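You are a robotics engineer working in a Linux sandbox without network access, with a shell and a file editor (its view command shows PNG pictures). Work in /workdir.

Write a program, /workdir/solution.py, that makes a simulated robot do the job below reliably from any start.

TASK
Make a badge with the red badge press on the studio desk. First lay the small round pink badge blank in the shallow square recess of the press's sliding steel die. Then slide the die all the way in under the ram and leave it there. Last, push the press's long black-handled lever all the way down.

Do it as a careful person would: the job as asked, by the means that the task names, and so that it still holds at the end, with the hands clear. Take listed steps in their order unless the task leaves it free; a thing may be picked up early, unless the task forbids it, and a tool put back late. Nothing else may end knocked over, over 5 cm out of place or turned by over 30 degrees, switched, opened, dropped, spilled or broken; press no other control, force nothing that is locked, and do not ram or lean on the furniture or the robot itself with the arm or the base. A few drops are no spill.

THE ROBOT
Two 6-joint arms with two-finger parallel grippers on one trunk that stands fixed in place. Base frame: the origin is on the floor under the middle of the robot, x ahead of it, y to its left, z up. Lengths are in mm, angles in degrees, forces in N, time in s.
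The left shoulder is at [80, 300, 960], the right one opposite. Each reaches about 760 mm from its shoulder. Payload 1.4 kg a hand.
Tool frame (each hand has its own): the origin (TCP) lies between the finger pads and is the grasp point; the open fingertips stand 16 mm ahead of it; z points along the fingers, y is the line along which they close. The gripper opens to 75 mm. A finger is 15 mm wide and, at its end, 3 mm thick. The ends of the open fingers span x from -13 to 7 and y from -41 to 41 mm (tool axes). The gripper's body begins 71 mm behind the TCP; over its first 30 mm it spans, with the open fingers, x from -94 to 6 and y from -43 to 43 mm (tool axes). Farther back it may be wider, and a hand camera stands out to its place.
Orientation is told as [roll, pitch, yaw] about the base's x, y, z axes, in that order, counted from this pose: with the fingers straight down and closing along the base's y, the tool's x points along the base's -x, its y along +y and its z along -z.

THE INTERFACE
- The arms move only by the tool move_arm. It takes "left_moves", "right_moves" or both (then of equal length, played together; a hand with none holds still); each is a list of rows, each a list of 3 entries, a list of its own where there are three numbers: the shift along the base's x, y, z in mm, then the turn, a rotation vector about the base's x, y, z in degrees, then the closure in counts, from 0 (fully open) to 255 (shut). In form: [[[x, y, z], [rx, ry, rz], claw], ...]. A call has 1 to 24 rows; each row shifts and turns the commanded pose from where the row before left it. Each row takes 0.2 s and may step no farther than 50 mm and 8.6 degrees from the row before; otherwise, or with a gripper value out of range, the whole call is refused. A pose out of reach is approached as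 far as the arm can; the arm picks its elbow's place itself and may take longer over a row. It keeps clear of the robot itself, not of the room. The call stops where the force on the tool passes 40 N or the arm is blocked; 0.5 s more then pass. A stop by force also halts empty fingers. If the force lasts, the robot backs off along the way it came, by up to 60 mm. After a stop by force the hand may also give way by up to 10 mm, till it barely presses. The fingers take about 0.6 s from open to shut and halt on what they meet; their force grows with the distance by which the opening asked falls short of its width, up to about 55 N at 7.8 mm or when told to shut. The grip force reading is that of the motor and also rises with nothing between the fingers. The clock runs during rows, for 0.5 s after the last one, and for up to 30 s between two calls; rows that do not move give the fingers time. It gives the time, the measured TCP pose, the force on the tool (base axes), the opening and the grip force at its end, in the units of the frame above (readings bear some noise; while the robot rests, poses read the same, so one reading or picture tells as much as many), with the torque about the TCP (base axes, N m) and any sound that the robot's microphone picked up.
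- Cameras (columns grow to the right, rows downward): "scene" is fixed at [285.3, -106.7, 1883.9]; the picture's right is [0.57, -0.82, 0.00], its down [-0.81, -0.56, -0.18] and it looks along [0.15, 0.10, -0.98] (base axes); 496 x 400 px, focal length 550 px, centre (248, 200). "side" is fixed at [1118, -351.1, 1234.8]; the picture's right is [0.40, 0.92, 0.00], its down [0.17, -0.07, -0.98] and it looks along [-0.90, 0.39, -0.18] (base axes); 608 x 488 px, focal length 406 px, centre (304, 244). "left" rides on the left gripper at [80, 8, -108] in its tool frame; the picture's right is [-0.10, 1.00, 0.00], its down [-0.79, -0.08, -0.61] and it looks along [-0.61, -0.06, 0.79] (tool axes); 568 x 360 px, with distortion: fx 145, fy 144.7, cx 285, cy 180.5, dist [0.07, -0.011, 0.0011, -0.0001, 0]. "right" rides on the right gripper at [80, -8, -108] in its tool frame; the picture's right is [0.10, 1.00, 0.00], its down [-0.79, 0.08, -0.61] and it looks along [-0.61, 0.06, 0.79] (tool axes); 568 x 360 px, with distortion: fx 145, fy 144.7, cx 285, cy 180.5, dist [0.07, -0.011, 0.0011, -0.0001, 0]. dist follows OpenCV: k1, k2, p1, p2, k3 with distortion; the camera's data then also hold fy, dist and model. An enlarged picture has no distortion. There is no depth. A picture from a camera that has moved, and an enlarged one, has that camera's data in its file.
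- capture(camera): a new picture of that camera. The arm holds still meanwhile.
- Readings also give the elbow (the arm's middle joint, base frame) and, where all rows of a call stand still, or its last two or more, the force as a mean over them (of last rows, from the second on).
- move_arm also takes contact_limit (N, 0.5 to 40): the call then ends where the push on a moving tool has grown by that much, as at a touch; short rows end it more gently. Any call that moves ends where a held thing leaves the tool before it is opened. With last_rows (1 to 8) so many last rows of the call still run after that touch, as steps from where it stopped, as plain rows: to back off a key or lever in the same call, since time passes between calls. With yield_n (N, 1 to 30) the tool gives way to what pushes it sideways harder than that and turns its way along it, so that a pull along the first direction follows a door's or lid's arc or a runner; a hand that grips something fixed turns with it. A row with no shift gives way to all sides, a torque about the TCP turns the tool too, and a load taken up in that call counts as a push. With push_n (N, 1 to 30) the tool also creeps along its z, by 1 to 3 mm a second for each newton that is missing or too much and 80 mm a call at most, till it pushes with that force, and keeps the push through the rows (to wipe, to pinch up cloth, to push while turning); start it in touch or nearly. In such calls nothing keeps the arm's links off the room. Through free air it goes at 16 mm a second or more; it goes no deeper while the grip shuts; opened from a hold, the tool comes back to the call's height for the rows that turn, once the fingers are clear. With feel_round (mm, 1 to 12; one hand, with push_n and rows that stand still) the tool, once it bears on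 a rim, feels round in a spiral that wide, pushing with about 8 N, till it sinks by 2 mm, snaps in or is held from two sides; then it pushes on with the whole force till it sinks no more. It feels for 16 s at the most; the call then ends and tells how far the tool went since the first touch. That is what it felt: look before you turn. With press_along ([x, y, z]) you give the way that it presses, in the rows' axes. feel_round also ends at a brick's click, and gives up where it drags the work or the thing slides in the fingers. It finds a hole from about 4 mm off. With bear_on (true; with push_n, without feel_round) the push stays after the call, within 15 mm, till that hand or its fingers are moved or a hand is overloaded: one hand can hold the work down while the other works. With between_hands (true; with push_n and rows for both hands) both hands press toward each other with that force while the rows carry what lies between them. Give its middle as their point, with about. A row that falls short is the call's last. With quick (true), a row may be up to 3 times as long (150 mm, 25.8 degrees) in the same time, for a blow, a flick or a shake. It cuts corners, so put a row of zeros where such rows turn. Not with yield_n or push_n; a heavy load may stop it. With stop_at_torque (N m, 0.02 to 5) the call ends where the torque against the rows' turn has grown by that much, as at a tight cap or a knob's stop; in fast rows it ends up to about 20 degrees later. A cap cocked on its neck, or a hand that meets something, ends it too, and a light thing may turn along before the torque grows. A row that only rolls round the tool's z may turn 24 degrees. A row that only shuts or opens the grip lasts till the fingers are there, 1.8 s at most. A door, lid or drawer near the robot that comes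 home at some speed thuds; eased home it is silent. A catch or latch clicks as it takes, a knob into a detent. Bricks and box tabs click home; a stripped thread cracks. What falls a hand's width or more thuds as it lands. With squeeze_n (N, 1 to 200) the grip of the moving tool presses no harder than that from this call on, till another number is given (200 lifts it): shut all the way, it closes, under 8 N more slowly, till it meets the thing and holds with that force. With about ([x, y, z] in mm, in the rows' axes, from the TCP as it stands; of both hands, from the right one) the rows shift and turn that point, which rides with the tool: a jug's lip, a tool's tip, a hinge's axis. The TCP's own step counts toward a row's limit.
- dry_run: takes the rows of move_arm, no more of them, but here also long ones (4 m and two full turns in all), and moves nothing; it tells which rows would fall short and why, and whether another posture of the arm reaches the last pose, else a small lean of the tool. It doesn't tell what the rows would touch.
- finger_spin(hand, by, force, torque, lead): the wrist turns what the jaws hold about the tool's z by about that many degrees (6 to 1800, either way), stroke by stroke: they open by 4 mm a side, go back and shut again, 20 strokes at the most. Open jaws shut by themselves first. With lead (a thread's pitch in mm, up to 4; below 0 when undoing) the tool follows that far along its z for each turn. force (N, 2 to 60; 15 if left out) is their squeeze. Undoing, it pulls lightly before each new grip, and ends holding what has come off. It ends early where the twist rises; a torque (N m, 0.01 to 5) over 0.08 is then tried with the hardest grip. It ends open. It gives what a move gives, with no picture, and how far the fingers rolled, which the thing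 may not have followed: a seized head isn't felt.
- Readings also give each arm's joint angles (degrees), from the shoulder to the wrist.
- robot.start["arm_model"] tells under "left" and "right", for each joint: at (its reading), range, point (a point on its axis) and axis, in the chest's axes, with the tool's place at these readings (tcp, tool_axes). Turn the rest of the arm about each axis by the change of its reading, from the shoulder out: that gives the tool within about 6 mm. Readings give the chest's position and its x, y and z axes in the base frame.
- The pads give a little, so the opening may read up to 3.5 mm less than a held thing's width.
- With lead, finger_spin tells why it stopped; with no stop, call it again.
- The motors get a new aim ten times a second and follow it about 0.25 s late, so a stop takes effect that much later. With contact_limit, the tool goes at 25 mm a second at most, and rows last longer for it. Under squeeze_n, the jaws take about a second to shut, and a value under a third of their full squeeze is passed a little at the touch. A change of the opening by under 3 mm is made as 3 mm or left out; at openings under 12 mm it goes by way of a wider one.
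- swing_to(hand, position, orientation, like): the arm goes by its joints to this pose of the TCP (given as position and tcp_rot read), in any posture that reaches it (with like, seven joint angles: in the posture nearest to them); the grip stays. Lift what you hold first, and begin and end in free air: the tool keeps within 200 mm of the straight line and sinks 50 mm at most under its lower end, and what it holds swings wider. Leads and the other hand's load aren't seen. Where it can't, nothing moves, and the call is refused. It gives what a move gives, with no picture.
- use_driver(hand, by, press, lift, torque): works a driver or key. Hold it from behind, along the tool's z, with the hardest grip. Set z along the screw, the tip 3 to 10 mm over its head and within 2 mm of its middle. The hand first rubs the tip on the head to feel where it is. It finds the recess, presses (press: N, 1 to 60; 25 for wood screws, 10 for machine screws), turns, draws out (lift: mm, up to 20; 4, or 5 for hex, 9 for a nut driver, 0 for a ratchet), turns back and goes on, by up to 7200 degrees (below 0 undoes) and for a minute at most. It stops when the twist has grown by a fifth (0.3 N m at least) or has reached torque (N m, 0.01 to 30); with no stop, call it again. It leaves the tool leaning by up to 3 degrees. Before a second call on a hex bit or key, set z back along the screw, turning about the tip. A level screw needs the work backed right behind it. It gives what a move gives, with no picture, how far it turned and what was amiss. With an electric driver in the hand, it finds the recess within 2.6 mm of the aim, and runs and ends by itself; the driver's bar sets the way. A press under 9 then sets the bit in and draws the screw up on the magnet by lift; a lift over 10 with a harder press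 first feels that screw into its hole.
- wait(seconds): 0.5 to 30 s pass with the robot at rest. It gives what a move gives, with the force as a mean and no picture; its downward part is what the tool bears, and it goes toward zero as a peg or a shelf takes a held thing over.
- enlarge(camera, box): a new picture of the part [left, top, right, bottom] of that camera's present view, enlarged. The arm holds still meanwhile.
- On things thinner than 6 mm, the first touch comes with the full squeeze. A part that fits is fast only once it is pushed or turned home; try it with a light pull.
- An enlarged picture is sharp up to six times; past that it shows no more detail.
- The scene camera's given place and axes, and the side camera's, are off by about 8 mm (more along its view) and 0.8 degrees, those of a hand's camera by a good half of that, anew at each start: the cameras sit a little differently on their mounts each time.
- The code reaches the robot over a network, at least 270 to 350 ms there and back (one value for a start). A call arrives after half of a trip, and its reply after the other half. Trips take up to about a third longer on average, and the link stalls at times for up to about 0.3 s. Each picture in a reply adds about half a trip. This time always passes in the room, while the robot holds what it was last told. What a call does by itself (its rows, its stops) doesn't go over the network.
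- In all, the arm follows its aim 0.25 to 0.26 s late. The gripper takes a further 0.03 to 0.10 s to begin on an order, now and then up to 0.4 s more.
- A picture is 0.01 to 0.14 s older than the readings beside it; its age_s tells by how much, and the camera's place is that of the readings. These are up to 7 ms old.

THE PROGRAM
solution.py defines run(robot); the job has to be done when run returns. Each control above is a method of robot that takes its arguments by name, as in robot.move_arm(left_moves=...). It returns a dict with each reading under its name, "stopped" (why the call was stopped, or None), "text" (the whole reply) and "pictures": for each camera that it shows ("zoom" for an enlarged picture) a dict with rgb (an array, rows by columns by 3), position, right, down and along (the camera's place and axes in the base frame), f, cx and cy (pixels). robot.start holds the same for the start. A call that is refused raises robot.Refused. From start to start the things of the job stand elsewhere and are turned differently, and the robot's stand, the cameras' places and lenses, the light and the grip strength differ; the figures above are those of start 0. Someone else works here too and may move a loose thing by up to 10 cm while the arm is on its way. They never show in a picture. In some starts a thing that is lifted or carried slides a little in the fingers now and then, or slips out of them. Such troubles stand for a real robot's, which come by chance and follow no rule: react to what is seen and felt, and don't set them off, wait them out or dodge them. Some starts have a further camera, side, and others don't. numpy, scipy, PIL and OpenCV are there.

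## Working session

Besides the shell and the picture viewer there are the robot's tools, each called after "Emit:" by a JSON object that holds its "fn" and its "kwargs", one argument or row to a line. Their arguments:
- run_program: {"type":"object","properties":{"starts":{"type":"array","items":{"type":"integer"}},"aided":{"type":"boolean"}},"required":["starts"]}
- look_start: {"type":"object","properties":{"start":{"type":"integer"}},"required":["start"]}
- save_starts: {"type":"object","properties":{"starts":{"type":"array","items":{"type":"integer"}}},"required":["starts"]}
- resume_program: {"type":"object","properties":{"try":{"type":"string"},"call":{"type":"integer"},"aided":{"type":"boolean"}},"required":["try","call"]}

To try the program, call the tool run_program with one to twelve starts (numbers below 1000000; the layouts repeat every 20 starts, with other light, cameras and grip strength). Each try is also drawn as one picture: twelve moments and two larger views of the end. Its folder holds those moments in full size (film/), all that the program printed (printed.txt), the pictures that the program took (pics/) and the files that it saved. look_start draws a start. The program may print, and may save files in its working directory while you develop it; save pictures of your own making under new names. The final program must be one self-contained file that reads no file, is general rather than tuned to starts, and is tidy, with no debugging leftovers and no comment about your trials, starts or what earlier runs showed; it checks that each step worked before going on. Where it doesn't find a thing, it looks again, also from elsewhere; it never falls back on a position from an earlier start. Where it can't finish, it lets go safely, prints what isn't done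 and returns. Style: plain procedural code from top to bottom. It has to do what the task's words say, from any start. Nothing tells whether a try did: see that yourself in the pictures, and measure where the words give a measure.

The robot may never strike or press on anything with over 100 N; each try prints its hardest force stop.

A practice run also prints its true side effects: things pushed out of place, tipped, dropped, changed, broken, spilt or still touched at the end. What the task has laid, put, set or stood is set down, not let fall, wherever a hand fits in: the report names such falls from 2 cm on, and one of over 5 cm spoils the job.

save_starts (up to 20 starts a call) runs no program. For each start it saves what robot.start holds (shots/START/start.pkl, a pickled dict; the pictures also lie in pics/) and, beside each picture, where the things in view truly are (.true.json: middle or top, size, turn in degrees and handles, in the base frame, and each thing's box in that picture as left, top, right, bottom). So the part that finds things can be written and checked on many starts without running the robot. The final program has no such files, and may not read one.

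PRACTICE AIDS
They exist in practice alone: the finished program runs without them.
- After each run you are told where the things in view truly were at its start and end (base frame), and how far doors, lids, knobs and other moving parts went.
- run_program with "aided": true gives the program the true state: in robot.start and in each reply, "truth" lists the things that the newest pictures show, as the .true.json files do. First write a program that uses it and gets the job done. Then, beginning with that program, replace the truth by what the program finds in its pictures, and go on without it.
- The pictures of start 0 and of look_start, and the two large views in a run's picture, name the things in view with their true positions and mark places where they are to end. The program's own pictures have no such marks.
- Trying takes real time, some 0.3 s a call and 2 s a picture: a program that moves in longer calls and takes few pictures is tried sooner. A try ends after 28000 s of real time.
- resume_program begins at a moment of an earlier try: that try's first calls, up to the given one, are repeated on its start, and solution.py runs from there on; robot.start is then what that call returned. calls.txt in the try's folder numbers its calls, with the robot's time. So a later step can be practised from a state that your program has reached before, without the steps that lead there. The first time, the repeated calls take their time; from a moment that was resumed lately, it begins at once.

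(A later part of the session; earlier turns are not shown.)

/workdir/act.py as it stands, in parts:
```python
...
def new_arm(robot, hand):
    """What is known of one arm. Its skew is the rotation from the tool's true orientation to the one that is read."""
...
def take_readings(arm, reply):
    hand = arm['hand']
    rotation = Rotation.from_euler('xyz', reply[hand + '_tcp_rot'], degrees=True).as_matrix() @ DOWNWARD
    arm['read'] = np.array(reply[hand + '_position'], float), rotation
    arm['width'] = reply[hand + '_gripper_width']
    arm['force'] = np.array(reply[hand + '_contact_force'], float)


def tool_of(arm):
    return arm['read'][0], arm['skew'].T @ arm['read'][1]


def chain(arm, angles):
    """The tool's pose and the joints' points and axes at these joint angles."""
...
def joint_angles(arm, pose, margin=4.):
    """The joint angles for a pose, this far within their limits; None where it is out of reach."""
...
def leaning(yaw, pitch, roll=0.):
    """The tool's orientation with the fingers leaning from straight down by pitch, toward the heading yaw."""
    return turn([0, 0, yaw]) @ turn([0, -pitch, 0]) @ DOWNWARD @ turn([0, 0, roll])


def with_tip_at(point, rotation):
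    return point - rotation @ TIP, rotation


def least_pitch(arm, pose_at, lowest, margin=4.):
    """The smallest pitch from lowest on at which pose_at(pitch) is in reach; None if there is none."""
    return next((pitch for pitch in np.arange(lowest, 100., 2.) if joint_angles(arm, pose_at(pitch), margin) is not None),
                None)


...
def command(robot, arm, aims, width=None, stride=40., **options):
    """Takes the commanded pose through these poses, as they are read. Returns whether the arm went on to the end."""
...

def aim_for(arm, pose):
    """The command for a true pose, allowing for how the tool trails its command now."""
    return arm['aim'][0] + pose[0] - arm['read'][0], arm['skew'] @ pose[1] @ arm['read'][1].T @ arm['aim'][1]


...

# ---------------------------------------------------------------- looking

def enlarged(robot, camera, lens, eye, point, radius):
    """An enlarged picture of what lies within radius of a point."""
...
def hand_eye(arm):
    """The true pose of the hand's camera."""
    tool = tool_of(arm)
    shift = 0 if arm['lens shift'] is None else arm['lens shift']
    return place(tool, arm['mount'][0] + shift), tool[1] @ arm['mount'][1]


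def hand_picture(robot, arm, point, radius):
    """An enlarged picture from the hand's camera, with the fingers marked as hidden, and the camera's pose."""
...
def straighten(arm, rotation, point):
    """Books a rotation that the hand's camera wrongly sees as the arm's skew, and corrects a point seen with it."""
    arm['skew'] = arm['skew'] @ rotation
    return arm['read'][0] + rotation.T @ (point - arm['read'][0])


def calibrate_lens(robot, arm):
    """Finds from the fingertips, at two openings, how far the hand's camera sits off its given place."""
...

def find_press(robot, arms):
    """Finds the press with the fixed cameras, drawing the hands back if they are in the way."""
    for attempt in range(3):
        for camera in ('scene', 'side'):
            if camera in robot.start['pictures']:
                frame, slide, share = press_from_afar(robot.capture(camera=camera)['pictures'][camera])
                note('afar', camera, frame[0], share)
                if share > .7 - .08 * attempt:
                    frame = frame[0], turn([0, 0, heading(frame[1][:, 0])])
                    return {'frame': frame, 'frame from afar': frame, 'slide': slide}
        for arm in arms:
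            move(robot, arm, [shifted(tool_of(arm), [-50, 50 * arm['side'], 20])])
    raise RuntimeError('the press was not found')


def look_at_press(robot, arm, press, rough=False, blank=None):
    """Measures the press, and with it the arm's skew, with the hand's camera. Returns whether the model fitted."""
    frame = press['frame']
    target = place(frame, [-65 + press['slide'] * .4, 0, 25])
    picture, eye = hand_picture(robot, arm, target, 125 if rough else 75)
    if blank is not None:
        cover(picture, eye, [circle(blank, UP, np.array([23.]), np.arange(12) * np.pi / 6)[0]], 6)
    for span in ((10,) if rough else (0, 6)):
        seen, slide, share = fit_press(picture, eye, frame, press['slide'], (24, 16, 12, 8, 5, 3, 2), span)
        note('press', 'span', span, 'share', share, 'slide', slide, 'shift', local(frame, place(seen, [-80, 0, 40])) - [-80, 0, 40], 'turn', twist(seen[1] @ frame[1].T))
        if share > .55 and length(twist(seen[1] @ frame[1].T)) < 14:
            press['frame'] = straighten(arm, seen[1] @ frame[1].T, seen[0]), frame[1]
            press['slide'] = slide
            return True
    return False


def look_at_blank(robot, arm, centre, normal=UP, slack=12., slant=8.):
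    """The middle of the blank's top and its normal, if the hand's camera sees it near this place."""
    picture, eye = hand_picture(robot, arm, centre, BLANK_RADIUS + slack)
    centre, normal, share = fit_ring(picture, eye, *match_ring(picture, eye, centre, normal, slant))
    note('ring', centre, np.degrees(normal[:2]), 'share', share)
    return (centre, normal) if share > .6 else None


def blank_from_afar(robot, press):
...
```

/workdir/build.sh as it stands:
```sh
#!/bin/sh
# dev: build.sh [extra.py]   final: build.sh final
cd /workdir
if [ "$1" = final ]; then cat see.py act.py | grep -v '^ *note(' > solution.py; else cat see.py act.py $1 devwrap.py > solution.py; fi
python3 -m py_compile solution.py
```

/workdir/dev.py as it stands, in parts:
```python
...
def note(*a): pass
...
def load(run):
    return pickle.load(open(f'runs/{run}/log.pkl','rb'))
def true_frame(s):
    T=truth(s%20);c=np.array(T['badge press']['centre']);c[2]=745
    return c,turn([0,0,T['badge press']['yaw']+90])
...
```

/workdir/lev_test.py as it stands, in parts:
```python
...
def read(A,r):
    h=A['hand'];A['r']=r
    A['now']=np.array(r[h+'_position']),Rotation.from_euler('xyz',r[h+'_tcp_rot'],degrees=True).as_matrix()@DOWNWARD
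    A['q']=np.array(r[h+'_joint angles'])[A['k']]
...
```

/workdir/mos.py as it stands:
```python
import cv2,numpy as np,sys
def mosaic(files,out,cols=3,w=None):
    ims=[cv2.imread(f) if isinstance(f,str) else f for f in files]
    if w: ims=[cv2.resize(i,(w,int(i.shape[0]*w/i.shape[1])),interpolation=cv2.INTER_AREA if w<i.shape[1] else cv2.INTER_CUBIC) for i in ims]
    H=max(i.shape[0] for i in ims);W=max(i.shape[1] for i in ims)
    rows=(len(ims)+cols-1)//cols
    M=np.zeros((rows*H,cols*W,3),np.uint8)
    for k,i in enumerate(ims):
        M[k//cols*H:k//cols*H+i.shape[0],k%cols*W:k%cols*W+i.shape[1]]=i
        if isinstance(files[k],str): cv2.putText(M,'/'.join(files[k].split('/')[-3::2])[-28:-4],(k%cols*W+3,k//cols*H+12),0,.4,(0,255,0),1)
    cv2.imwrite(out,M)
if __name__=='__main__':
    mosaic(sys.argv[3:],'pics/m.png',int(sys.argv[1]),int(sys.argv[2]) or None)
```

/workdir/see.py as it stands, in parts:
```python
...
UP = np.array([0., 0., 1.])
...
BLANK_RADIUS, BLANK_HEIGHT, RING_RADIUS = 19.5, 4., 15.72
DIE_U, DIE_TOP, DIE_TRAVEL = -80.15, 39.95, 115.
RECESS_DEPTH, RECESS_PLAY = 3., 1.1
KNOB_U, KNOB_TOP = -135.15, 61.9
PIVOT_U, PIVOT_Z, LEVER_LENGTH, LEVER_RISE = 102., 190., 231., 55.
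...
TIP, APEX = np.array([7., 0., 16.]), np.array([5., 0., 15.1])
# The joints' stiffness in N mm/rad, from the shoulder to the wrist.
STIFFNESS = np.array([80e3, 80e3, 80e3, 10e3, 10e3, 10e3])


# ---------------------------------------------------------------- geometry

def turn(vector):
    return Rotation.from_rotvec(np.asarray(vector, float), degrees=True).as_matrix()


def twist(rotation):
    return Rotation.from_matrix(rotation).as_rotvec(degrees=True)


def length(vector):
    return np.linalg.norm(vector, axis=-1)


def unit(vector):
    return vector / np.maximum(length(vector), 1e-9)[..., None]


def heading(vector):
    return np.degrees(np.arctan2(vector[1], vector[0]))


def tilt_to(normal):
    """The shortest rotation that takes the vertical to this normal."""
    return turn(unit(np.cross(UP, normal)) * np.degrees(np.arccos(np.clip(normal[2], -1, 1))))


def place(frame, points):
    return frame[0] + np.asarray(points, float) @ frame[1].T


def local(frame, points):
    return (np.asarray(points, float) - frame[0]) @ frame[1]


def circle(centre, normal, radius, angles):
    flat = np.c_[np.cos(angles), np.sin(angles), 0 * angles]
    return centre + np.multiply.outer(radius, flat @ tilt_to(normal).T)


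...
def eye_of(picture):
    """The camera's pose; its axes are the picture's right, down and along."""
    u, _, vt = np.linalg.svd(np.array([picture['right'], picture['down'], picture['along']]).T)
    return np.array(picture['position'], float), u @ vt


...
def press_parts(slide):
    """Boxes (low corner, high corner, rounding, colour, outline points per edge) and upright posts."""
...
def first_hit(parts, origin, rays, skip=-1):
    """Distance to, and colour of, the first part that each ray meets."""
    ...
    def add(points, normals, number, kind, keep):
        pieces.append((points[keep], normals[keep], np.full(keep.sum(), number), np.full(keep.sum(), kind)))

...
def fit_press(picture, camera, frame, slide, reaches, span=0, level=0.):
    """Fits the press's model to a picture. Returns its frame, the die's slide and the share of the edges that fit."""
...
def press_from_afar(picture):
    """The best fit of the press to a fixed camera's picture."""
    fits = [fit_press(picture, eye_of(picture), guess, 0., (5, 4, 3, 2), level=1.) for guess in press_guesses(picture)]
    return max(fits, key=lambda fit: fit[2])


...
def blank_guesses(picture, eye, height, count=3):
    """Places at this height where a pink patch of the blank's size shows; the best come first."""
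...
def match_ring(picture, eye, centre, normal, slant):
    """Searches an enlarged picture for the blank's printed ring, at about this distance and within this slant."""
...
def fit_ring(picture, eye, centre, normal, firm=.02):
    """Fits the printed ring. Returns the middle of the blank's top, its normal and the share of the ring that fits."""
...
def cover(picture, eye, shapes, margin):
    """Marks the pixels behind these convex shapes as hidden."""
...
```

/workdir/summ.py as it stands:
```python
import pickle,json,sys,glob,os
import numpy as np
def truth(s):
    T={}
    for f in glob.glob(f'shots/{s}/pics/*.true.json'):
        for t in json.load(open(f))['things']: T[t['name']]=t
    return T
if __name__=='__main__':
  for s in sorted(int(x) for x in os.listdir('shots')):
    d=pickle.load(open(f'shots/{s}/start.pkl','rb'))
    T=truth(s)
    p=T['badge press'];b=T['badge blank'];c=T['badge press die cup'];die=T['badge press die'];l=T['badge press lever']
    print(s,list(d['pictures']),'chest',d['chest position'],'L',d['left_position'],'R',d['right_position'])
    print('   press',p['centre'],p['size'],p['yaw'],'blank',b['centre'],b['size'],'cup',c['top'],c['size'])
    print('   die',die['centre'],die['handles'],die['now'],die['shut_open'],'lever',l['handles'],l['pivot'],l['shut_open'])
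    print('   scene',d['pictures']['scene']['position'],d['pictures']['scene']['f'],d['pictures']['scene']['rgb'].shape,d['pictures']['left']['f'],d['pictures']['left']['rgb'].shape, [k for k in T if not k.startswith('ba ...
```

```bash
cd /workdir && cp act.py act_old.py && python3 - <<'E'
src=open('act.py').read()
head=src[:src.index('def aim_for(arm, pose):')]
head=head.replace("""    arm['width'] = reply[hand + '_gripper_width']
    arm['force'] = np.array(reply[hand + '_contact_force'], float)
""","""    arm['posture'] = np.array(reply[hand + '_joint angles'], float)[arm['joints']]
    arm['width'] = reply[hand + '_gripper_width']
""")
look=src[src.index('# ---------------------------------------------------------------- looking'):src.index('def find_press(robot, arms):')]
new_arm_part='''def aim_for(arm, pose, gain=1.):
    """The command for a true pose, allowing for how the tool trails its command now."""
    spin = turn(gain * twist(arm['skew'] @ pose[1] @ arm['read'][1].T))
    return arm['aim'][0] + gain * (pose[0] - arm['read'][0]), spin @ arm['aim'][1]


def move(robot, arm, poses, width=None, stride=40., within=None):
    """Goes through true poses; with within, it corrects the last one until it is that near."""
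    went = command(robot, arm, [aim_for(arm, pose) for pose in poses], width, stride)
    for _ in range(3):
        if went and within and length(arm['read'][0] - poses[-1][0]) > within:
            went = command(robot, arm, [aim_for(arm, poses[-1])], stride=stride)
    return went


def shifted(pose, shift):
    return pose[0] + shift, pose[1]


def set_fingers(robot, arm, width, **options):
    return command(robot, arm, [arm['aim']], width, **options)


def land(robot, arm, aim, width=None):
    """Comes down on a commanded pose from the same side in every joint, so that their friction acts alike each time."""
    here, off = chain(arm, arm['posture'])[0], chain(arm, arm['posture'] + DETOUR)[0]
    shift, spin = off[0] - here[0], twist(off[1] @ here[1].T)
    way = [(aim[0] + share * shift, turn(share * spin) @ aim[1]) for share in (1, 1, 2 / 3, 1 / 3, 0, 0, 0)]
    return command(robot, arm, [shifted(arm['aim'], 10 * UP)] + way, width)


def travel(robot, arm, press, pose, width=None):
    """Goes to a pose in free air, above the die and its knob and round the front of the press's head."""
    frame, rotation = press['frame'], tool_of(arm)[1]
    here, there = local(frame, tool_of(arm)[0]), local(frame, pose[0])
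    start, end = np.maximum(here, [-np.inf, -np.inf, 95]), np.maximum(there, [-np.inf, -np.inf, 95])
    way = [(start, rotation), (end, pose[1])]
    if any(u > -90 and abs(v) < 110 for u, v, _ in np.linspace(start, end, 20)):
        front = [-100, np.inf, np.inf]
        way[1:1] = [(np.minimum(start, front), rotation), (np.minimum(end, front), pose[1])]
    move(robot, arm, [(place(frame, spot), turned) for spot, turned in way], width, within=8.)
    if there[2] < 95:
        move(robot, arm, [pose], stride=25.)
    note('travel', there, 'miss', tool_of(arm)[0] - pose[0])


def bearing_aim(arm, pose, point, force):
    """The command under which the soft joints hold this pose while the hand puts that force on a point."""
    angles = joint_angles(arm, pose, 0.)
    if angles is None:
        raise RuntimeError('the arm does not reach')
    _, points, axes = chain(arm, angles)
    give = np.cross(axes, point - points) @ force / STIFFNESS
    return chain(arm, angles + np.degrees(give))[0]


def push_home(robot, arm, stations, slack, most):
    """Pushes a handle through stations (tool pose, point of contact, direction) until it stands at its stop.

    The force grows where the hand falls behind. Returns whether the hand stalled within slack of the last station."""
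    force = 2.
    for pose, point, way in stations:
        if not command(robot, arm, [bearing_aim(arm, pose, point, force * way)], stride=20.):
            return False
        behind = (pose[0] - arm['read'][0]) @ way
        force = np.clip(force + np.clip(.12 * behind, -2, 3), 0, most)
        note('station', 'force', force, 'behind', behind, 'off', arm['read'][0] - pose[0])
    stalls = 0
    while stalls < 2 and force < most + 4:
        force, before = force + 2, behind
        if not command(robot, arm, [bearing_aim(arm, pose, point, force * way)] * 3, stride=10.):
            return False
        behind = (pose[0] - arm['read'][0]) @ way
        stalls = stalls + 1 if before - behind < 2 and behind < slack else 0
        note('stop', 'force', force, 'behind', behind, 'off', arm['read'][0] - pose[0])
    return stalls == 2


'''
rest='''def find_press(robot, arms):
    """Finds the press with the fixed cameras, drawing the hands back if they are in the way."""
    for attempt in range(3):
        for camera in ('scene', 'side'):
            if camera in robot.start['pictures']:
                frame, slide, share = press_from_afar(robot.capture(camera=camera)['pictures'][camera])
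                note('afar', camera, frame[0], share)
                if share > .7 - .08 * attempt:
                    frame = frame[0], turn([0, 0, heading(frame[1][:, 0])])
                    return {'frame': frame, 'frame from afar': frame, 'slide': slide}
        for arm in arms:
            move(robot, arm, [shifted(tool_of(arm), [-50, 50 * arm['side'], 20])])
    raise RuntimeError('the press was not found')


def look_at_press(robot, arm, press, rough=False, blank=None):
    """Measures the press, and with it the arm's skew, with the hand's camera. Returns whether the model fitted."""
    frame = press['frame']
    target = place(frame, [(-70 if rough else -95) + press['slide'] * .4, 0, 30])
    picture, eye = hand_picture(robot, arm, target, 125 if rough else 82)
    if blank is not None:
        cover(picture, eye, [circle(blank, UP, 23., np.arange(12) * np.pi / 6)], 6)
    for span in ((0, 10) if rough else (0, 6)):
        seen, slide, share = fit_press(picture, eye, frame, press['slide'], (24, 16, 12, 8, 5, 5, 3, 2), span)
        note('press', 'span', span, 'share', share, 'slide', slide, 'shift', local(frame, place(seen, [-80, 0, 40])) - [-80, 0, 40], 'turn', twist(seen[1] @ frame[1].T))
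        if share > (.55 if span else .7) and length(twist(seen[1] @ frame[1].T)) < 14:
            press['frame'] = straighten(arm, seen[1] @ frame[1].T, seen[0]), frame[1]
            press['slide'] = slide
            return True
    return False


def survey(robot, arm, press):
    """Looks at the press from above its front end, and from elsewhere if need be."""
    for spot in ([-115, 10, 115], [-150, 40, 130], [-130, -20, 150]):
        point, yaw = place(press['frame'], np.multiply(spot, [1, arm['side'], 1])), die_yaw(arm, press)
        pitch = least_pitch(arm, lambda pitch: with_tip_at(point, leaning(yaw, pitch)), 34., 8.)
        if pitch is not None:
            travel(robot, arm, press, with_tip_at(point, leaning(yaw, pitch)), 70)
            if look_at_press(robot, arm, press, rough=True):
                return True
    return False


def look_at_blank(robot, arm, centre, normal=UP, slack=12., slant=8.):
    """The middle of the blank's top and its normal, if the hand's camera sees it near this place."""
    picture, eye = hand_picture(robot, arm, centre, BLANK_RADIUS + slack)
    fit = fit_ring(picture, eye, centre, normal)
    if fit[2] < .9:
        fit = max(fit, fit_ring(picture, eye, *match_ring(picture, eye, centre, normal, slant)), key=lambda fit: fit[2])
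    note('ring', fit[0], np.degrees(fit[1][:2]), 'share', fit[2])
    return fit[:2] if fit[2] > .6 else None


def blank_from_afar(robot, arm, press):
    """Roughly where the blank lies in the press's frame; None if no camera sees it."""
    for camera in ('scene', arm['hand'], 'side'):
        if camera not in robot.start['pictures']:
            continue
        whole = robot.capture(camera=camera)['pictures'][camera]
        frame = press['frame' if camera == arm['hand'] else 'frame from afar']
        eye = hand_eye(arm) if camera == arm['hand'] else eye_of(whole)
        for guess in blank_guesses(whole, eye, frame[0][2] + BLANK_HEIGHT):
            picture = enlarged(robot, camera, whole, eye, guess, 45)
            centre, _, share = fit_ring(picture, eye, *match_ring(picture, eye, guess, UP, 8.), firm=.2)
            note('blank afar', camera, centre, share)
            if share > .6:
                origin = local(frame, eye[0]) - BLANK_HEIGHT * UP
                ray = unit(centre - eye[0]) @ frame[1]
                return origin + ray * first_hit(press_parts(press['slide']), origin, ray[None])[0][0] + BLANK_HEIGHT * UP
    return None


# ---------------------------------------------------------------- the blank

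def die_yaw(arm, press):
    """The hand's heading at the die, from which its camera looks past the knob."""
    return heading(press['frame'][1][:, 0]) - 19 * arm['side']


def die_pitch(arm, press):
    spot = place(press['frame'], [DIE_U + press['slide'], 0, DIE_TOP])
    return least_pitch(arm, lambda pitch: with_tip_at(spot, leaning(die_yaw(arm, press), pitch)), 28., 6.)


def off_recess(press, centre):
    """How far the middle of the blank's top is from where it belongs, in the press's axes."""
    return local(press['frame'], centre) - [RECESS_U + press['slide'], 0, DIE_TOP - RECESS_DEPTH + BLANK_HEIGHT]


def on_die(press, centre):
    return np.abs(off_recess(press, centre)[:2]).max() < 30


def seated(press, centre, normal):
    offset, tilt = off_recess(press, centre), np.degrees(length(normal[:2]))
    note('seat', offset, 'tilt', tilt)
    return np.abs(offset[:2]).max() < RECESS_PLAY + 1.5 and offset[2] < 1.5 and tilt < 2.2


def clearance(press, points):
    """How far these points stay from the press."""
    boxes, posts = press_parts(press['slide'])
    spans = [box[:2] for box in boxes] + [((u - r, -r, low), (u + r, r, high)) for u, r, low, high, _ in posts]
    spots = local(press['frame'], points)
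    return min(np.maximum(low - spots, spots - high).max(1).min() for low, high in spans)


def grasp_turn(arm, press, centre, normal=UP):
    """Heading and pitch at which the arm reaches the blank with the fingers clearest of the press."""
    straight = heading(centre - arm['points'][0])
    yaws = [die_yaw(arm, press)] if on_die(press, centre) else straight + np.array([0, -15, 15, -30, 30, -45, 45])
    hand = [[x, side * (OPENING / 2 + y), z] for side in (-1, 1)
            for x, y, z in ((7, 4, 8), (-8, 4, 16), (7, 7, -5), (-25, 7, -5), (7, 15, -40), (7, 25, -75), (100, 0, -110))]
    choices = []
    for yaw in yaws:
        def pose_at(pitch):
            return with_tip_at(centre - BLANK_HEIGHT * normal, tilt_to(normal) @ leaning(yaw, pitch))

        pitch = least_pitch(arm, pose_at, die_pitch(arm, press) or 28., 6.)
        if pitch is not None and pitch <= FLATTEST:
            choices.append((min(clearance(press, place(pose_at(pitch), hand)), 4), yaw, pitch))
    if not choices:
        raise RuntimeError('the blank lies out of reach')
    return max(choices, key=lambda choice: choice[0])[1:]


def look_from_above(robot, arm, press, centre):
    """Takes the hand over a place and looks for the blank there."""
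    yaw, pitch = grasp_turn(arm, press, centre)
    spot = local(press['frame'], centre)
    near = abs(spot[0]) < 170 and abs(spot[1]) < 100
    point = centre + UP * (82 - spot[2] if near else 45) - 10 * turn([0, 0, yaw])[:, 0]
    travel(robot, arm, press, with_tip_at(point, leaning(yaw, pitch)), 70)
    if near:
        look_at_press(robot, arm, press, rough=True)
    elif arm['lens shift'] is None:
        calibrate_lens(robot, arm)
    return look_at_blank(robot, arm, place(press['frame'], spot), slack=35., slant=24. if near else 8.)


def find_blank(robot, arm, press):
    """The blank's middle and normal as seen from close by; the arm steps aside if it hides the blank."""
    for aside in (None, None, (270, 340), (300, 150), (270, 340)):
        if aside is not None:
            point = np.array([aside[0], aside[1] * arm['side'], press['frame'][0][2] + 155])
            travel(robot, arm, press, (point, leaning(heading(point - arm['points'][0]), 20.)), 70)
        spot = blank_from_afar(robot, arm, press)
        seen = None if spot is None else look_from_above(robot, arm, press, place(press['frame'], spot))
        if seen is not None:
            return seen
    raise RuntimeError('the blank was not found')


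def held_blank(robot, arm, grip):
    """The blank's middle and normal in tool axes, if it is still between the fingers."""
    if arm['width'] < 30:
        return None
    tool = tool_of(arm)
    seen = look_at_blank(robot, arm, place(tool, grip[0]), tool[1] @ grip[1], 8., 16.)
    if seen is None or length(local(tool_of(arm), seen[0]) - TIP) > 15:
        return None
    note('held', local(tool_of(arm), seen[0]) - TIP, np.degrees(seen[1][:2]), arm['width'])
    return local(tool_of(arm), seen[0]), tool_of(arm)[1].T @ seen[1]


def pick_up(robot, arm, press, centre, normal):
    """Takes the blank by its rim, the fingertips level with its underside. Returns the grip, or None."""
    askew = length(normal[:2]) > .12
    upright = normal if askew else UP
    yaw, pitch = grasp_turn(arm, press, centre, upright)
    axes = tilt_to(upright) @ turn([0, 0, yaw])
    rotation = tilt_to(upright) @ leaning(yaw, pitch)
    reach = axes @ [2.5 / np.tan(np.radians(2 * pitch)), 0, BLANK_HEIGHT]
    note('pick', yaw, pitch, 'askew', askew)
    move(robot, arm, [with_tip_at(centre - reach + 20 * upright, rotation)], OPENING, 15.)
    height, pressed = 9., 0.
    for attempt in range(8):
        goal = with_tip_at(centre - reach + height * upright, rotation)
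        land(robot, arm, aim_for(arm, goal, 1. if attempt < 2 else .7))
        seen = look_at_blank(robot, arm, centre, normal)
        if seen is None:
            return None
        centre, normal = seen
        if not askew and not on_die(press, centre) and length(normal[:2]) < .06:
            centre, normal = straighten(arm, tilt_to(normal), centre), UP
        error = (place(tool_of(arm), TIP) - (centre - reach)) @ axes
        slope = np.degrees(tool_of(arm)[1][:, 1] @ upright)
        note('grasp error', error, 'slope', slope)
        loose = 1 + attempt / 8
        if abs(error[0]) < 1.6 * loose and abs(error[1]) < 3 * loose and abs(slope) < 1.3 * loose and (
                error[2] < .8 or (pressed > 2 and error[2] < 2.5)):
            break
        if attempt == 0:
            height = -1.
        else:
            step = 1.5 if error[2] > .8 and pressed < 4 else 0.
            height, pressed = error[2] - step / .7, pressed + step
    set_fingers(robot, arm, 0, squeeze_n=15)
    note('closed', arm['width'])
    if arm['width'] > 30:
        tool = tool_of(arm)
        move(robot, arm, [shifted(tool, 16 * UP)], stride=8., within=7.)
        grip = held_blank(robot, arm, (TIP + rotation.T @ reach, rotation.T @ upright))
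        if grip is not None:
            return grip
    put_down(robot, arm, press)
    return None


def put_down(robot, arm, press):
    """Lowers whatever the fingers hold onto what lies below, opens them and lifts the hand."""
    if arm['claw'] == 255 and arm['width'] > 30:
        tip = local(press['frame'], place(tool_of(arm), TIP))
        above = tip + circle(50 * UP, UP, np.array([0., 22.]), np.arange(8) * np.pi / 4).reshape(-1, 3)
        drop = min(first_hit(press_parts(press['slide']), spot, -UP[None])[0][0] for spot in above) - 50
        move(robot, arm, [shifted(tool_of(arm), -max(drop - 1, 0) * UP)], stride=8., within=3.)
    set_fingers(robot, arm, OPENING, squeeze_n=200)
    move(robot, arm, [shifted(tool_of(arm), 30 * UP)], stride=15.)


def carry_to_die(robot, arm, press, grip, rotation):
    """Carries the blank low over the desk and in from the side of the press. Returns the grip, or None if it is lost."""
    def tip_at(*spot):
        return with_tip_at(place(press['frame'], spot), rotation)

    u, v, _ = local(press['frame'], place(tool_of(arm), TIP))
    die, side = DIE_U + press['slide'], np.sign(v)
    if abs(u) > 150 or abs(v) > 85:
        if not move(robot, arm, [tip_at(die - 10, 120 * side, 28)], stride=25., within=8.):
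            return None
        if not look_at_press(robot, arm, press, rough=True, blank=place(tool_of(arm), grip[0])):
            return None
        way = [tip_at(die - 8, 88 * side, 42), tip_at(die - 5, 70 * side, 56)]
    else:
        way = [tip_at(u, v, 56)]
    if move(robot, arm, way, stride=15., within=5.) and move(robot, arm, [tip_at(die, 0, 57)], stride=15.):
        return grip
    return None


def set_in_recess(robot, arm, press, grip):
    """Lands the blank until it hangs just over the recess, and lets go. Returns whether it got that far."""
    rotation = turn([0, 0, die_yaw(arm, press) - heading(np.cross(tool_of(arm)[1][:, 1], UP))]) @ tool_of(arm)[1]
    rotation = leaning(die_yaw(arm, press), np.degrees(np.arccos(-np.clip(grip[1][2], -1, 1))))
    grip = carry_to_die(robot, arm, press, grip, rotation)
    for attempt in range(24):
        if grip is None or not look_at_press(robot, arm, press, blank=place(tool_of(arm), grip[0])):
            return False
        grip = held_blank(robot, arm, grip)
        if grip is None:
            return False
        tool = tool_of(arm)
        error = off_recess(press, place(tool, grip[0]))[:2]
        gap = local(press['frame'], place(tool, TIP))[2] - DIE_TOP
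        note('place error', error, 'gap', gap, 'slope', np.degrees(tool[1][2, 1]))
        if np.abs(error).max() < .55 + .02 * attempt and gap < 3.5:
            set_fingers(robot, arm, OPENING)
            return True
        spot = place(press['frame'], [RECESS_U + press['slide'], 0, DIE_TOP + (2. if attempt else 8.)])
        goal = spot - rotation @ grip[0] * [1, 1, 0] - rotation @ TIP * UP, rotation
        if not land(robot, arm, aim_for(arm, goal, 1. if attempt < 2 or length(error) > 2.5 else .5)):
            return False
    return False


def lay_blank(robot, arm, press):
    seen = None
    for _ in range(8):
        seen = seen or find_blank(robot, arm, press)
        if seated(press, *seen):
            return
        grip, seen = pick_up(robot, arm, press, *seen), None
        if grip is None:
            continue
        laid = set_in_recess(robot, arm, press, grip)
        put_down(robot, arm, press)
        if laid and look_at_press(robot, arm, press):
            recess = place(press['frame'], [RECESS_U + press['slide'], 0, DIE_TOP + 1])
            seen = look_at_blank(robot, arm, recess)
    if seen is None or not seated(press, *seen):
        raise RuntimeError('the blank does not lie in the recess')


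# ---------------------------------------------------------------- the die and the lever

def slide_die(robot, arm, press):
    """Takes the die by its knob, pushes it against its stop and looks whether it stands there."""
    for _ in range(3):
        frame = press['frame']
        along = frame[1][:, 0]

        def pose_at(pitch, slide=DIE_TRAVEL):
            return with_tip_at(place(frame, [KNOB_U + slide + 3, 0, KNOB_TOP - 14]), leaning(heading(along), pitch))

        pitch = least_pitch(arm, lambda pitch: pose_at(pitch, DIE_TRAVEL + 10), 46., 6.)
        if pitch is None:
            raise RuntimeError('the knob is out of reach')
        start = press['slide']
        note('knob pitch', pitch)
        travel(robot, arm, press, shifted(pose_at(pitch, start), 32 * UP), 50)
        move(robot, arm, [pose_at(pitch, start)], stride=10., within=3.)
        set_fingers(robot, arm, 0, squeeze_n=15)
        note('knob', arm['width'], local(frame, place(tool_of(arm), TIP)))
        if 9 < arm['width'] < 22:
            poses = [pose_at(pitch, slide) for slide in np.linspace(start, DIE_TRAVEL, 7)[1:]]
            home = push_home(robot, arm, [(pose, pose[0], along) for pose in poses], 10., 14.)
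            note('home', home)
            command(robot, arm, [bearing_aim(arm, tool_of(arm), tool_of(arm)[0], 2 * along)], stride=10.)
            press['slide'] = min(start + (arm['read'][0] - pose_at(pitch, start)[0]) @ along, DIE_TRAVEL)
        set_fingers(robot, arm, 50, squeeze_n=200)
        move(robot, arm, [shifted(tool_of(arm), 40 * UP - 30 * along)], stride=15.)
        if not survey(robot, arm, press):
            raise RuntimeError('the die cannot be seen')
        if press['slide'] > DIE_TRAVEL - 1.5:
            return
    raise RuntimeError('the die does not go all the way in')


def lever_station(arm, press, rise, depth):
    """The tool's pose with the lever's handle this deep between the fingers, the handle's place and its way down."""
    frame = press['frame']
    cosine, sine = np.cos(np.radians(rise)), np.sin(np.radians(rise))
    handle = place(frame, [PIVOT_U - LEVER_LENGTH * cosine, -28 * arm['side'], PIVOT_Z + LEVER_LENGTH * sine])

    def pose_at(pitch):
        rotation = leaning(heading(frame[1][:, 0]), pitch, 90 * arm['side'])
        return handle + depth * rotation[:, 2], rotation

    pitch = least_pitch(arm, pose_at, 16., 8.)
    if pitch is None:
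        raise RuntimeError('the lever is out of reach')
    return pose_at(pitch), handle, frame[1] @ [-sine, 0, -cosine]


def push_lever(robot, arm, press):
    """Forks the lever's handle, pushes it down to its stop, eases it up again and draws the hand out."""
    rises = (50, 44, 38, 32, 26, 20, 14, 8, 3, 0)
    stations = [lever_station(arm, press, rise, FORK_DEPTH) for rise in rises]
    fork = lever_station(arm, press, LEVER_RISE, FORK_DEPTH - 10)[0]
    before = shifted(fork, -fork[1][:, 2] * (FORK_DEPTH + 50))
    below = shifted(before, press['frame'][1] @ [-70, 0, -70])
    move(robot, arm, [shifted(tool_of(arm), press['frame'][1] @ [-40, 0, 80]), below, before], 72, within=5.)
    move(robot, arm, [fork], stride=15., within=6.)
    set_fingers(robot, arm, 31)
    note('fork', local(press['frame'], arm['read'][0]), arm['width'])
    down = push_home(robot, arm, stations, 12., 16.)
    note('down', down)
    back = [station[0] for station in stations[-2::-1]] + [fork]
    command(robot, arm, [(pose[0], arm['skew'] @ pose[1]) for pose in back], stride=12.)
    set_fingers(robot, arm, 72)
    move(robot, arm, [fork])
    move(robot, arm, [before, below], stride=20.)
    if not down:
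        raise RuntimeError('the lever does not go all the way down')


def run(robot):
    arms = [new_arm(robot, hand) for hand in ('left', 'right')]
    press = find_press(robot, arms)
    arm = arms[0]
    if not survey(robot, arm, press):
        raise RuntimeError('the hand camera does not see the press')
    lay_blank(robot, arm, press)
    slide_die(robot, arm, press)
    push_lever(robot, arm, press)
    print('done')
'''
rest=rest.replace("""    rotation = turn([0, 0, die_yaw(arm, press) - heading(np.cross(tool_of(arm)[1][:, 1], UP))]) @ tool_of(arm)[1]
    rotation = leaning(die_yaw(arm, press), np.degrees(np.arccos(-np.clip(grip[1][2], -1, 1))))
""","""    rotation = leaning(die_yaw(arm, press), np.degrees(np.arccos(-tool_of(arm)[1][2, 2])))
""")
open('act.py','w').write(head+new_arm_part+look+rest)
s=open('see.py').read()
s=s.replace("RECESS_DEPTH, RECESS_PLAY = 3., 1.1","RECESS_U, RECESS_DEPTH, RECESS_PLAY = -79.9, 3., 1.1")
s=s.replace("""STIFFNESS = np.array([80e3, 80e3, 80e3, 10e3, 10e3, 10e3])
""","""STIFFNESS = np.array([80e3, 80e3, 80e3, 10e3, 10e3, 10e3])
# A turn of the joints that takes the hand a little up and forward.
DETOUR = np.array([1., -1.5, -1.5, -1.5, 0., 0.])
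# The fingers' opening round the blank, their flattest lean at the desk, and how deep they fork the lever's handle.
OPENING, FLATTEST, FORK_DEPTH = 54., 50., 56.
""")
open('see.py','w').write(s)
E
./build.sh && cat > t15.py <<'E'
from dev import *
done=set()
for s in range(20):
    d=pickle.load(open(f'shots/{s}/start.pkl','rb'))
    class Rb: start=d
    arm=new_arm(Rb,'left');fr=true_frame(s);key=tuple(fr[0].round())
    if key in done: continue
    done.add(key)
    press={'frame':fr,'slide':0.}
    along=fr[1][:,0]
    pa=lambda pitch,slide: with_tip_at(place(fr,[KNOB_U+slide+3,0,KNOB_TOP-14]),leaning(heading(along),pitch))
    kp=least_pitch(arm,lambda p:pa(p,125),46.,6.)
    st=[lever_station(arm,press,r,56) for r in (55,50,44,38,32,26,20,14,8,3,0)]
    fork=lever_station(arm,press,55,46)[0]
    before=shifted(fork,-fork[1][:,2]*106);below=shifted(before,fr[1]@[-70,0,-70])
    print(s,key,'start',local(fr,arm['read'][0]),'die',die_pitch(arm,press),'knob',kp,joint_angles(arm,pa(kp,0)),'lever',[int(round(np.degrees(np.arccos(-x[0][1][2,2])))) for x in st],'\n    ',joint_angles(arm,fork),joint_angles(arm,before),joint_angles(arm,below))
E
python3 t15.py
```

```text
0 (np.float64(559.0), np.float64(-134.0), np.float64(745.0)) start [-421.22  191.7   140.3 ] die 28.0 knob 46.0 [ 38.91  38.65 104.01  -8.5   85.63  -4.23] lever [62, 56, 48, 40, 34, 26, 20, 16, 16, 16, 16] 
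     [ 47.84  53.15  26.53  40.36  92.46 -88.57] [ 48.44  24.32  62.44  33.3   92.98 -88.27] [ 49.1    6.16 101.7   12.2   93.57 -87.92]
1 (np.float64(523.0), np.float64(-99.0), np.float64(745.0)) start [-374.13  190.57  143.7 ] die 28.0 knob 46.0 [ 38.25  30.5  118.58 -14.89  85.14  -4.71] lever [48, 42, 34, 26, 20, 16, 16, 16, 16, 16, 16] 
     [ 48.14  45.39  32.72  53.91  92.32 -87.91] [ 48.74  27.34  45.12  59.59  92.77 -87.5 ] [ 49.5    3.64  92.81  35.62  93.34 -86.98]
2 (np.float64(440.0), np.float64(300.0), np.float64(745.0)) start [-139.6  -56.7  139.7] die 28.0 knob 46.0 None lever [16, 16, 16, 16, 16, 16, 16, 16, 16, 16, 16] 
     [ 12.96   9.14  74.08  79.21  93.97 -77.65] None None
4 (np.float64(594.0), np.float64(-170.0), np.float64(745.0)) start [-472.84  196.08  140.1 ] die 36.0 knob 52.0 [ 39.41  45.74  95.42 -13.04  85.61  -3.45] lever [82, 72, 62, 54, 48, 40, 36, 30, 26, 24, 22] 
     [ 47.7   59.63  27.75  14.61  92.65 -89.44] [ 48.31  25.68  80.63  -4.3   93.25 -89.31] [ 48.91  14.17 112.76 -24.91  93.83 -89.19]
7 (np.float64(523.0), np.float64(-170.0), np.float64(745.0)) start [-423.42  244.94  139.7 ] die 28.0 knob 46.0 [ 45.64  38.26 104.78  -9.04  90.47   0.45] lever [64, 56, 48, 42, 34, 28, 22, 18, 16, 16, 16] 
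     [ 53.36  52.83  28.5   36.93  97.38 -86.05] [ 55.15  24.01  64.94  29.44  98.96 -85.19] [ 57.08   6.9  102.83   8.82 100.66 -84.25]
8 (np.float64(559.0), np.float64(-205.0), np.float64(745.0)) start [-471.64  242.11  140.  ] die 36.0 knob 52.0 [ 45.52  45.43  96.14 -13.58  90.41   0.33] lever [86, 74, 64, 56, 48, 42, 36, 32, 28, 26, 24] 
     [ 52.74  60.94  26.82  12.32  97.61 -88.65] [ 54.48  26.71  81.48  -8.06  99.33 -88.33] [ 56.16  16.05 112.89 -28.75 100.99 -88.03]
11 (np.float64(629.0), np.float64(-134.0), np.float64(745.0)) start [-471.71  142.91  139.9 ] die 40.0 knob 54.0 [ 33.26  46.55  95.42 -15.39  80.53  -6.95] lever [82, 72, 62, 54, 48, 40, 34, 30, 26, 24, 22] 
     [ 42.6   58.97  29.01  14.01  87.65 -90.49] [ 42.06  25.47  80.93  -4.38  87.12 -90.6 ] [ 41.53  13.98 113.   -24.96  86.6  -90.72]
```

```bash
cd /workdir && python3 - <<'E'
s=open('act.py').read()
a=s.index('def slide_die(');b=s.index('def lever_station(')
s=s[:a]+'''def knob_pose(arm, press, slide):
    """The tool's pose on the die's knob; the farther in, the flatter the hand, to stay clear of the press's head."""
    frame = press['frame']

    def pose_at(pitch):
        return with_tip_at(place(frame, [KNOB_U + slide + 3, 0, KNOB_TOP - 14]), leaning(heading(frame[1][:, 0]), pitch))

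    pitch = least_pitch(arm, lambda pitch: shifted(pose_at(pitch), 10 * frame[1][:, 0]), 30 + .14 * slide, 6.)
    if pitch is None:
        raise RuntimeError('the knob is out of reach')
    return pose_at(pitch)


def slide_die(robot, arm, press):
    """Takes the die by its knob, pushes it against its stop and looks whether it stands there."""
    along = press['frame'][1][:, 0]
    for _ in range(3):
        poses = [knob_pose(arm, press, slide) for slide in np.linspace(press['slide'], DIE_TRAVEL, 7)]
        travel(robot, arm, press, shifted(poses[0], 32 * UP), 50)
        move(robot, arm, poses[:1], stride=10., within=3.)
        set_fingers(robot, arm, 0, squeeze_n=15)
        note('knob', arm['width'], local(press['frame'], place(tool_of(arm), TIP)))
        if 9 < arm['width'] < 22:
            start = place(tool_of(arm), TIP)
            home = push_home(robot, arm, [(pose, pose[0], along) for pose in poses[1:]], 10., 14.)
            note('home', home)
            press['slide'] = min(press['slide'] + (place(tool_of(arm), TIP) - start) @ along, DIE_TRAVEL)
            command(robot, arm, [bearing_aim(arm, tool_of(arm), tool_of(arm)[0], 2 * along)], stride=10.)
        set_fingers(robot, arm, 50, squeeze_n=200)
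        move(robot, arm, [shifted(tool_of(arm), 40 * UP - 40 * along)], stride=15.)
        if not survey(robot, arm, press):
            raise RuntimeError('the die cannot be seen')
        if press['slide'] > DIE_TRAVEL - 1.5:
            return
    raise RuntimeError('the die does not go all the way in')


'''+s[b:]
s=s.replace("pitch = least_pitch(arm, pose_at, 16., 8.)","pitch = least_pitch(arm, pose_at, 16 + .55 * rise, 8.)")
open('act.py','w').write(s)
t=open('t15.py').read()
t=t.replace("'knob',kp,joint_angles(arm,pa(kp,0))","'knob',[int(round(np.degrees(np.arccos(-knob_pose(arm,press,x)[1][2,2])))) for x in np.linspace(0,115,7)],joint_angles(arm,knob_pose(arm,press,0)),'\\n    '")
open('t15.py','w').write(t)
E
./build.sh; python3 t15.py
```

```text
0 (np.float64(559.0), np.float64(-134.0), np.float64(745.0)) start [-421.22  191.7   140.3 ] die 28.0 knob [30, 33, 35, 38, 41, 43, 46] [39.53 47.23 79.59 23.29 87.27 -4.74] 
     lever [62, 56, 48, 41, 34, 30, 27, 24, 20, 18, 16] 
     [ 47.84  52.52  27.89  39.36  92.47 -88.58] [ 48.44  24.04  63.1   32.66  92.99 -88.28] [ 49.11   6.04 102.1   11.68  93.58 -87.94]
1 (np.float64(523.0), np.float64(-99.0), np.float64(745.0)) start [-374.13  190.57  143.7 ] die 28.0 knob [30, 33, 35, 38, 41, 43, 46] [39.01 37.18 97.5  15.44 87.   -5.2 ] 
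     lever [48, 43, 40, 37, 34, 30, 27, 24, 20, 18, 16] 
     [ 48.14  44.89  33.79  53.09  92.33 -87.92] [ 48.74  26.83  46.18  58.79  92.79 -87.51] [ 49.51   3.43  93.27  35.13  93.36 -86.99]
2 (np.float64(440.0), np.float64(300.0), np.float64(745.0)) start [-139.6  -56.7  139.7] die 28.0 knob [30, 33, 35, 38, 41, 43, 46] [ -0.02  -6.75 156.63   0.13  89.99  -0.02] 
     lever [46, 43, 40, 37, 34, 30, 27, 24, 20, 18, 16] 
     [ 15.32 -10.78 105.37  40.2  101.   -79.26] [ 21.13 -20.13  93.97  61.91 105.09 -75.03] [ 31.78 -38.53 119.06  57.87 112.36 -66.81]
4 (np.float64(594.0), np.float64(-170.0), np.float64(745.0)) start [-472.84  196.08  140.1 ] die 36.0 knob [30, 33, 35, 38, 43, 47, 52] [40.1  60.03 55.5  34.54 87.56 -4.25] 
     lever [82, 72, 62, 55, 48, 40, 35, 30, 26, 24, 22] 
     [ 47.7   59.31  28.58  13.86  92.65 -89.45] [ 48.31  25.63  80.99  -4.86  93.25 -89.33] [ 48.91  14.23 113.   -25.46  93.84 -89.21]
7 (np.float64(523.0), np.float64(-170.0), np.float64(745.0)) start [-423.42  244.94  139.7 ] die 28.0 knob [30, 33, 35, 38, 41, 43, 46] [45.58 46.76 80.47 22.77 90.29  0.51] 
     lever [64, 58, 48, 41, 36, 30, 27, 24, 20, 18, 16] 
     [ 53.37  52.31  29.68  36.02  97.4  -86.08] [ 55.16  23.76  65.56  28.81  98.99 -85.22] [ 57.1    6.79 103.21   8.29 100.7  -84.29]
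8 (np.float64(559.0), np.float64(-205.0), np.float64(745.0)) start [-471.64  242.11  140.  ] die 36.0 knob [30, 33, 35, 38, 43, 47, 52] [45.45 59.48 56.63 33.89 90.22  0.4 ] 
     lever [84, 74, 64, 57, 50, 42, 37, 32, 28, 26, 24] 
     [ 52.74  60.62  27.64  11.57  97.62 -88.68] [ 54.48  26.69  81.82  -8.62  99.34 -88.37] [ 56.16  16.13 113.11 -29.31 101.   -88.08]
11 (np.float64(629.0), np.float64(-134.0), np.float64(745.0)) start [-471.71  142.91  139.9 ] die 40.0 knob [30, 33, 35, 40, 45, 49, 54] [34.79 62.06 51.5  36.82 84.91 -8.86] 
     lever [82, 72, 62, 55, 48, 40, 35, 30, 26, 24, 22] 
     [ 42.6   58.67  29.79  13.29  87.64 -90.48] [ 42.06  25.42  81.29  -4.95  87.11 -90.59] [ 41.53  14.04 113.25 -25.51  86.59 -90.7 ]
```

Emit:
{"fn": "run_program", "kwargs": {
  "starts": [0],
  "aided": true
}}

```text
start 0: the program ran to its end; ended at 312 s after 232 calls; force stops 0; side effects: none; picture: runs/013_start0/film.png
truly, at the start (base frame, mm): badge blank middle [556.0, 42.0, 747.0], turned 167.0 degrees; badge press die cup top [502.0, -78.0, 782.0], turned -135.0 degrees; badge press die middle [499.0, -75.0, 774.0], slid to 0.0 (shut 0.0, open 115.0); badge press lever middle [558.0, -133.0, 1084.0], turned to -0.0 degrees (shut 0.0, open 55.0); plectrum middle [354.0, -126.0, 746.0], turned -135.0 degrees; badge press ram middle [583.0, -159.0, 845.0], slid to 0.0 (shut 0.0, open 29.0); badge press middle [559.0, -134.0, 840.0], turned -135.0 degrees; near monitor speaker middle [799.0, 279.0, 960.0], turned -14.0 degrees; speaker wedge middle [793.0, 254.0, 781.0], turned -14.0 degrees; space bar middle [768.0, -474.0, 764.0], slid to -0.0 (shut 0.0, open 2.0); keyboard pitch wheel middle [752.0, -56.0, 804.0], turned to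 -0.0 degrees (shut -40.0, open 40.0); keyboard modulation wheel middle [767.0, -71.0, 804.0], turned to -0.0 degrees (shut -40.0, open 40.0); c two key middle [784.0, -93.0, 798.0], slid to -0.0 (shut 0.0, open 9.0); d two key middle [796.0, -116.0, 798.0], slid to -0.0 (shut 0.0, open 9.0)
truly, at the end (base frame, mm): badge blank middle [584.0, -159.0, 784.0], turned 36.0 degrees; badge press die cup top [583.0, -159.0, 782.0], turned -135.0 degrees; badge press die middle [580.0, -156.0, 774.0], slid to 115.0 (shut 0.0, open 115.0); badge press lever middle [558.0, -134.0, 1084.0], turned to -0.0 degrees (shut 0.0, open 55.0); plectrum middle [354.0, -126.0, 746.0], turned -135.0 degrees; badge press ram middle [583.0, -159.0, 845.0], slid to 0.0 (shut 0.0, open 29.0); badge press middle [559.0, -134.0, 840.0], turned -135.0 degrees; keyboard pitch wheel middle [752.0, -56.0, 804.0], turned to -0.0 degrees (shut -40.0, open 40.0); space bar middle [768.0, -474.0, 764.0], slid to -0.0 (shut 0.0, open 2.0); keyboard modulation wheel middle [767.0, -71.0, 804.0], turned to -0.0 degrees (shut -40.0, open 40.0); c two key middle [784.0, -93.0, 798.0], slid to -0.0 (shut 0.0, open 9.0); d two key middle [796.0, -116.0, 798.0], slid to -0.0 (shut 0.0, open 9.0)
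truly, parts that move: badge press die slides from 0 (shut) to 115 (open) mm: 0 at the start, 0 to 115 on the way, 115 at the end; badge press lever turns from 0 (shut) to 55 (open) degrees: -0 at the start, -0 to 51.2 on the way, -0 at the end; badge press ram slides from 0 (shut) to 29 (open) mm: 0 at the start, 0 to 27 on the way, 0 at the end; space bar slides from 0 (shut) to 2 (open) mm: -0 at the start, -0 to -0 on the way, -0 at the end; keyboard pitch wheel turns from -40 (shut) to 40 (open) degrees: -0 at the start, -0 to -0 on the way, -0 at the end; keyboard modulation wheel turns from -40 (shut) to 40 (open) degrees: -0 at the start, -0 to -0 on the way, -0 at the end; c two key slides from 0 (shut) to 9 (open) mm: -0 at the start, -0 to -0 on the way, -0 at the end; d two key slides from 0 (shut) to 9 (open) mm: -0 at the start, -0 to -0 on the way, -0 at the end
         ~~~~^^^^^^^^^^^^^
  File "solution.py", line 1060, in run
    push_lever(robot, arm, press)
    ~~~~~~~~~~^^^^^^^^^^^^^^^^^^^
  File "solution.py", line 1049, in push_lever
    raise RuntimeError('the lever does not go all the way down')
RuntimeError: the lever does not go all the way down
```

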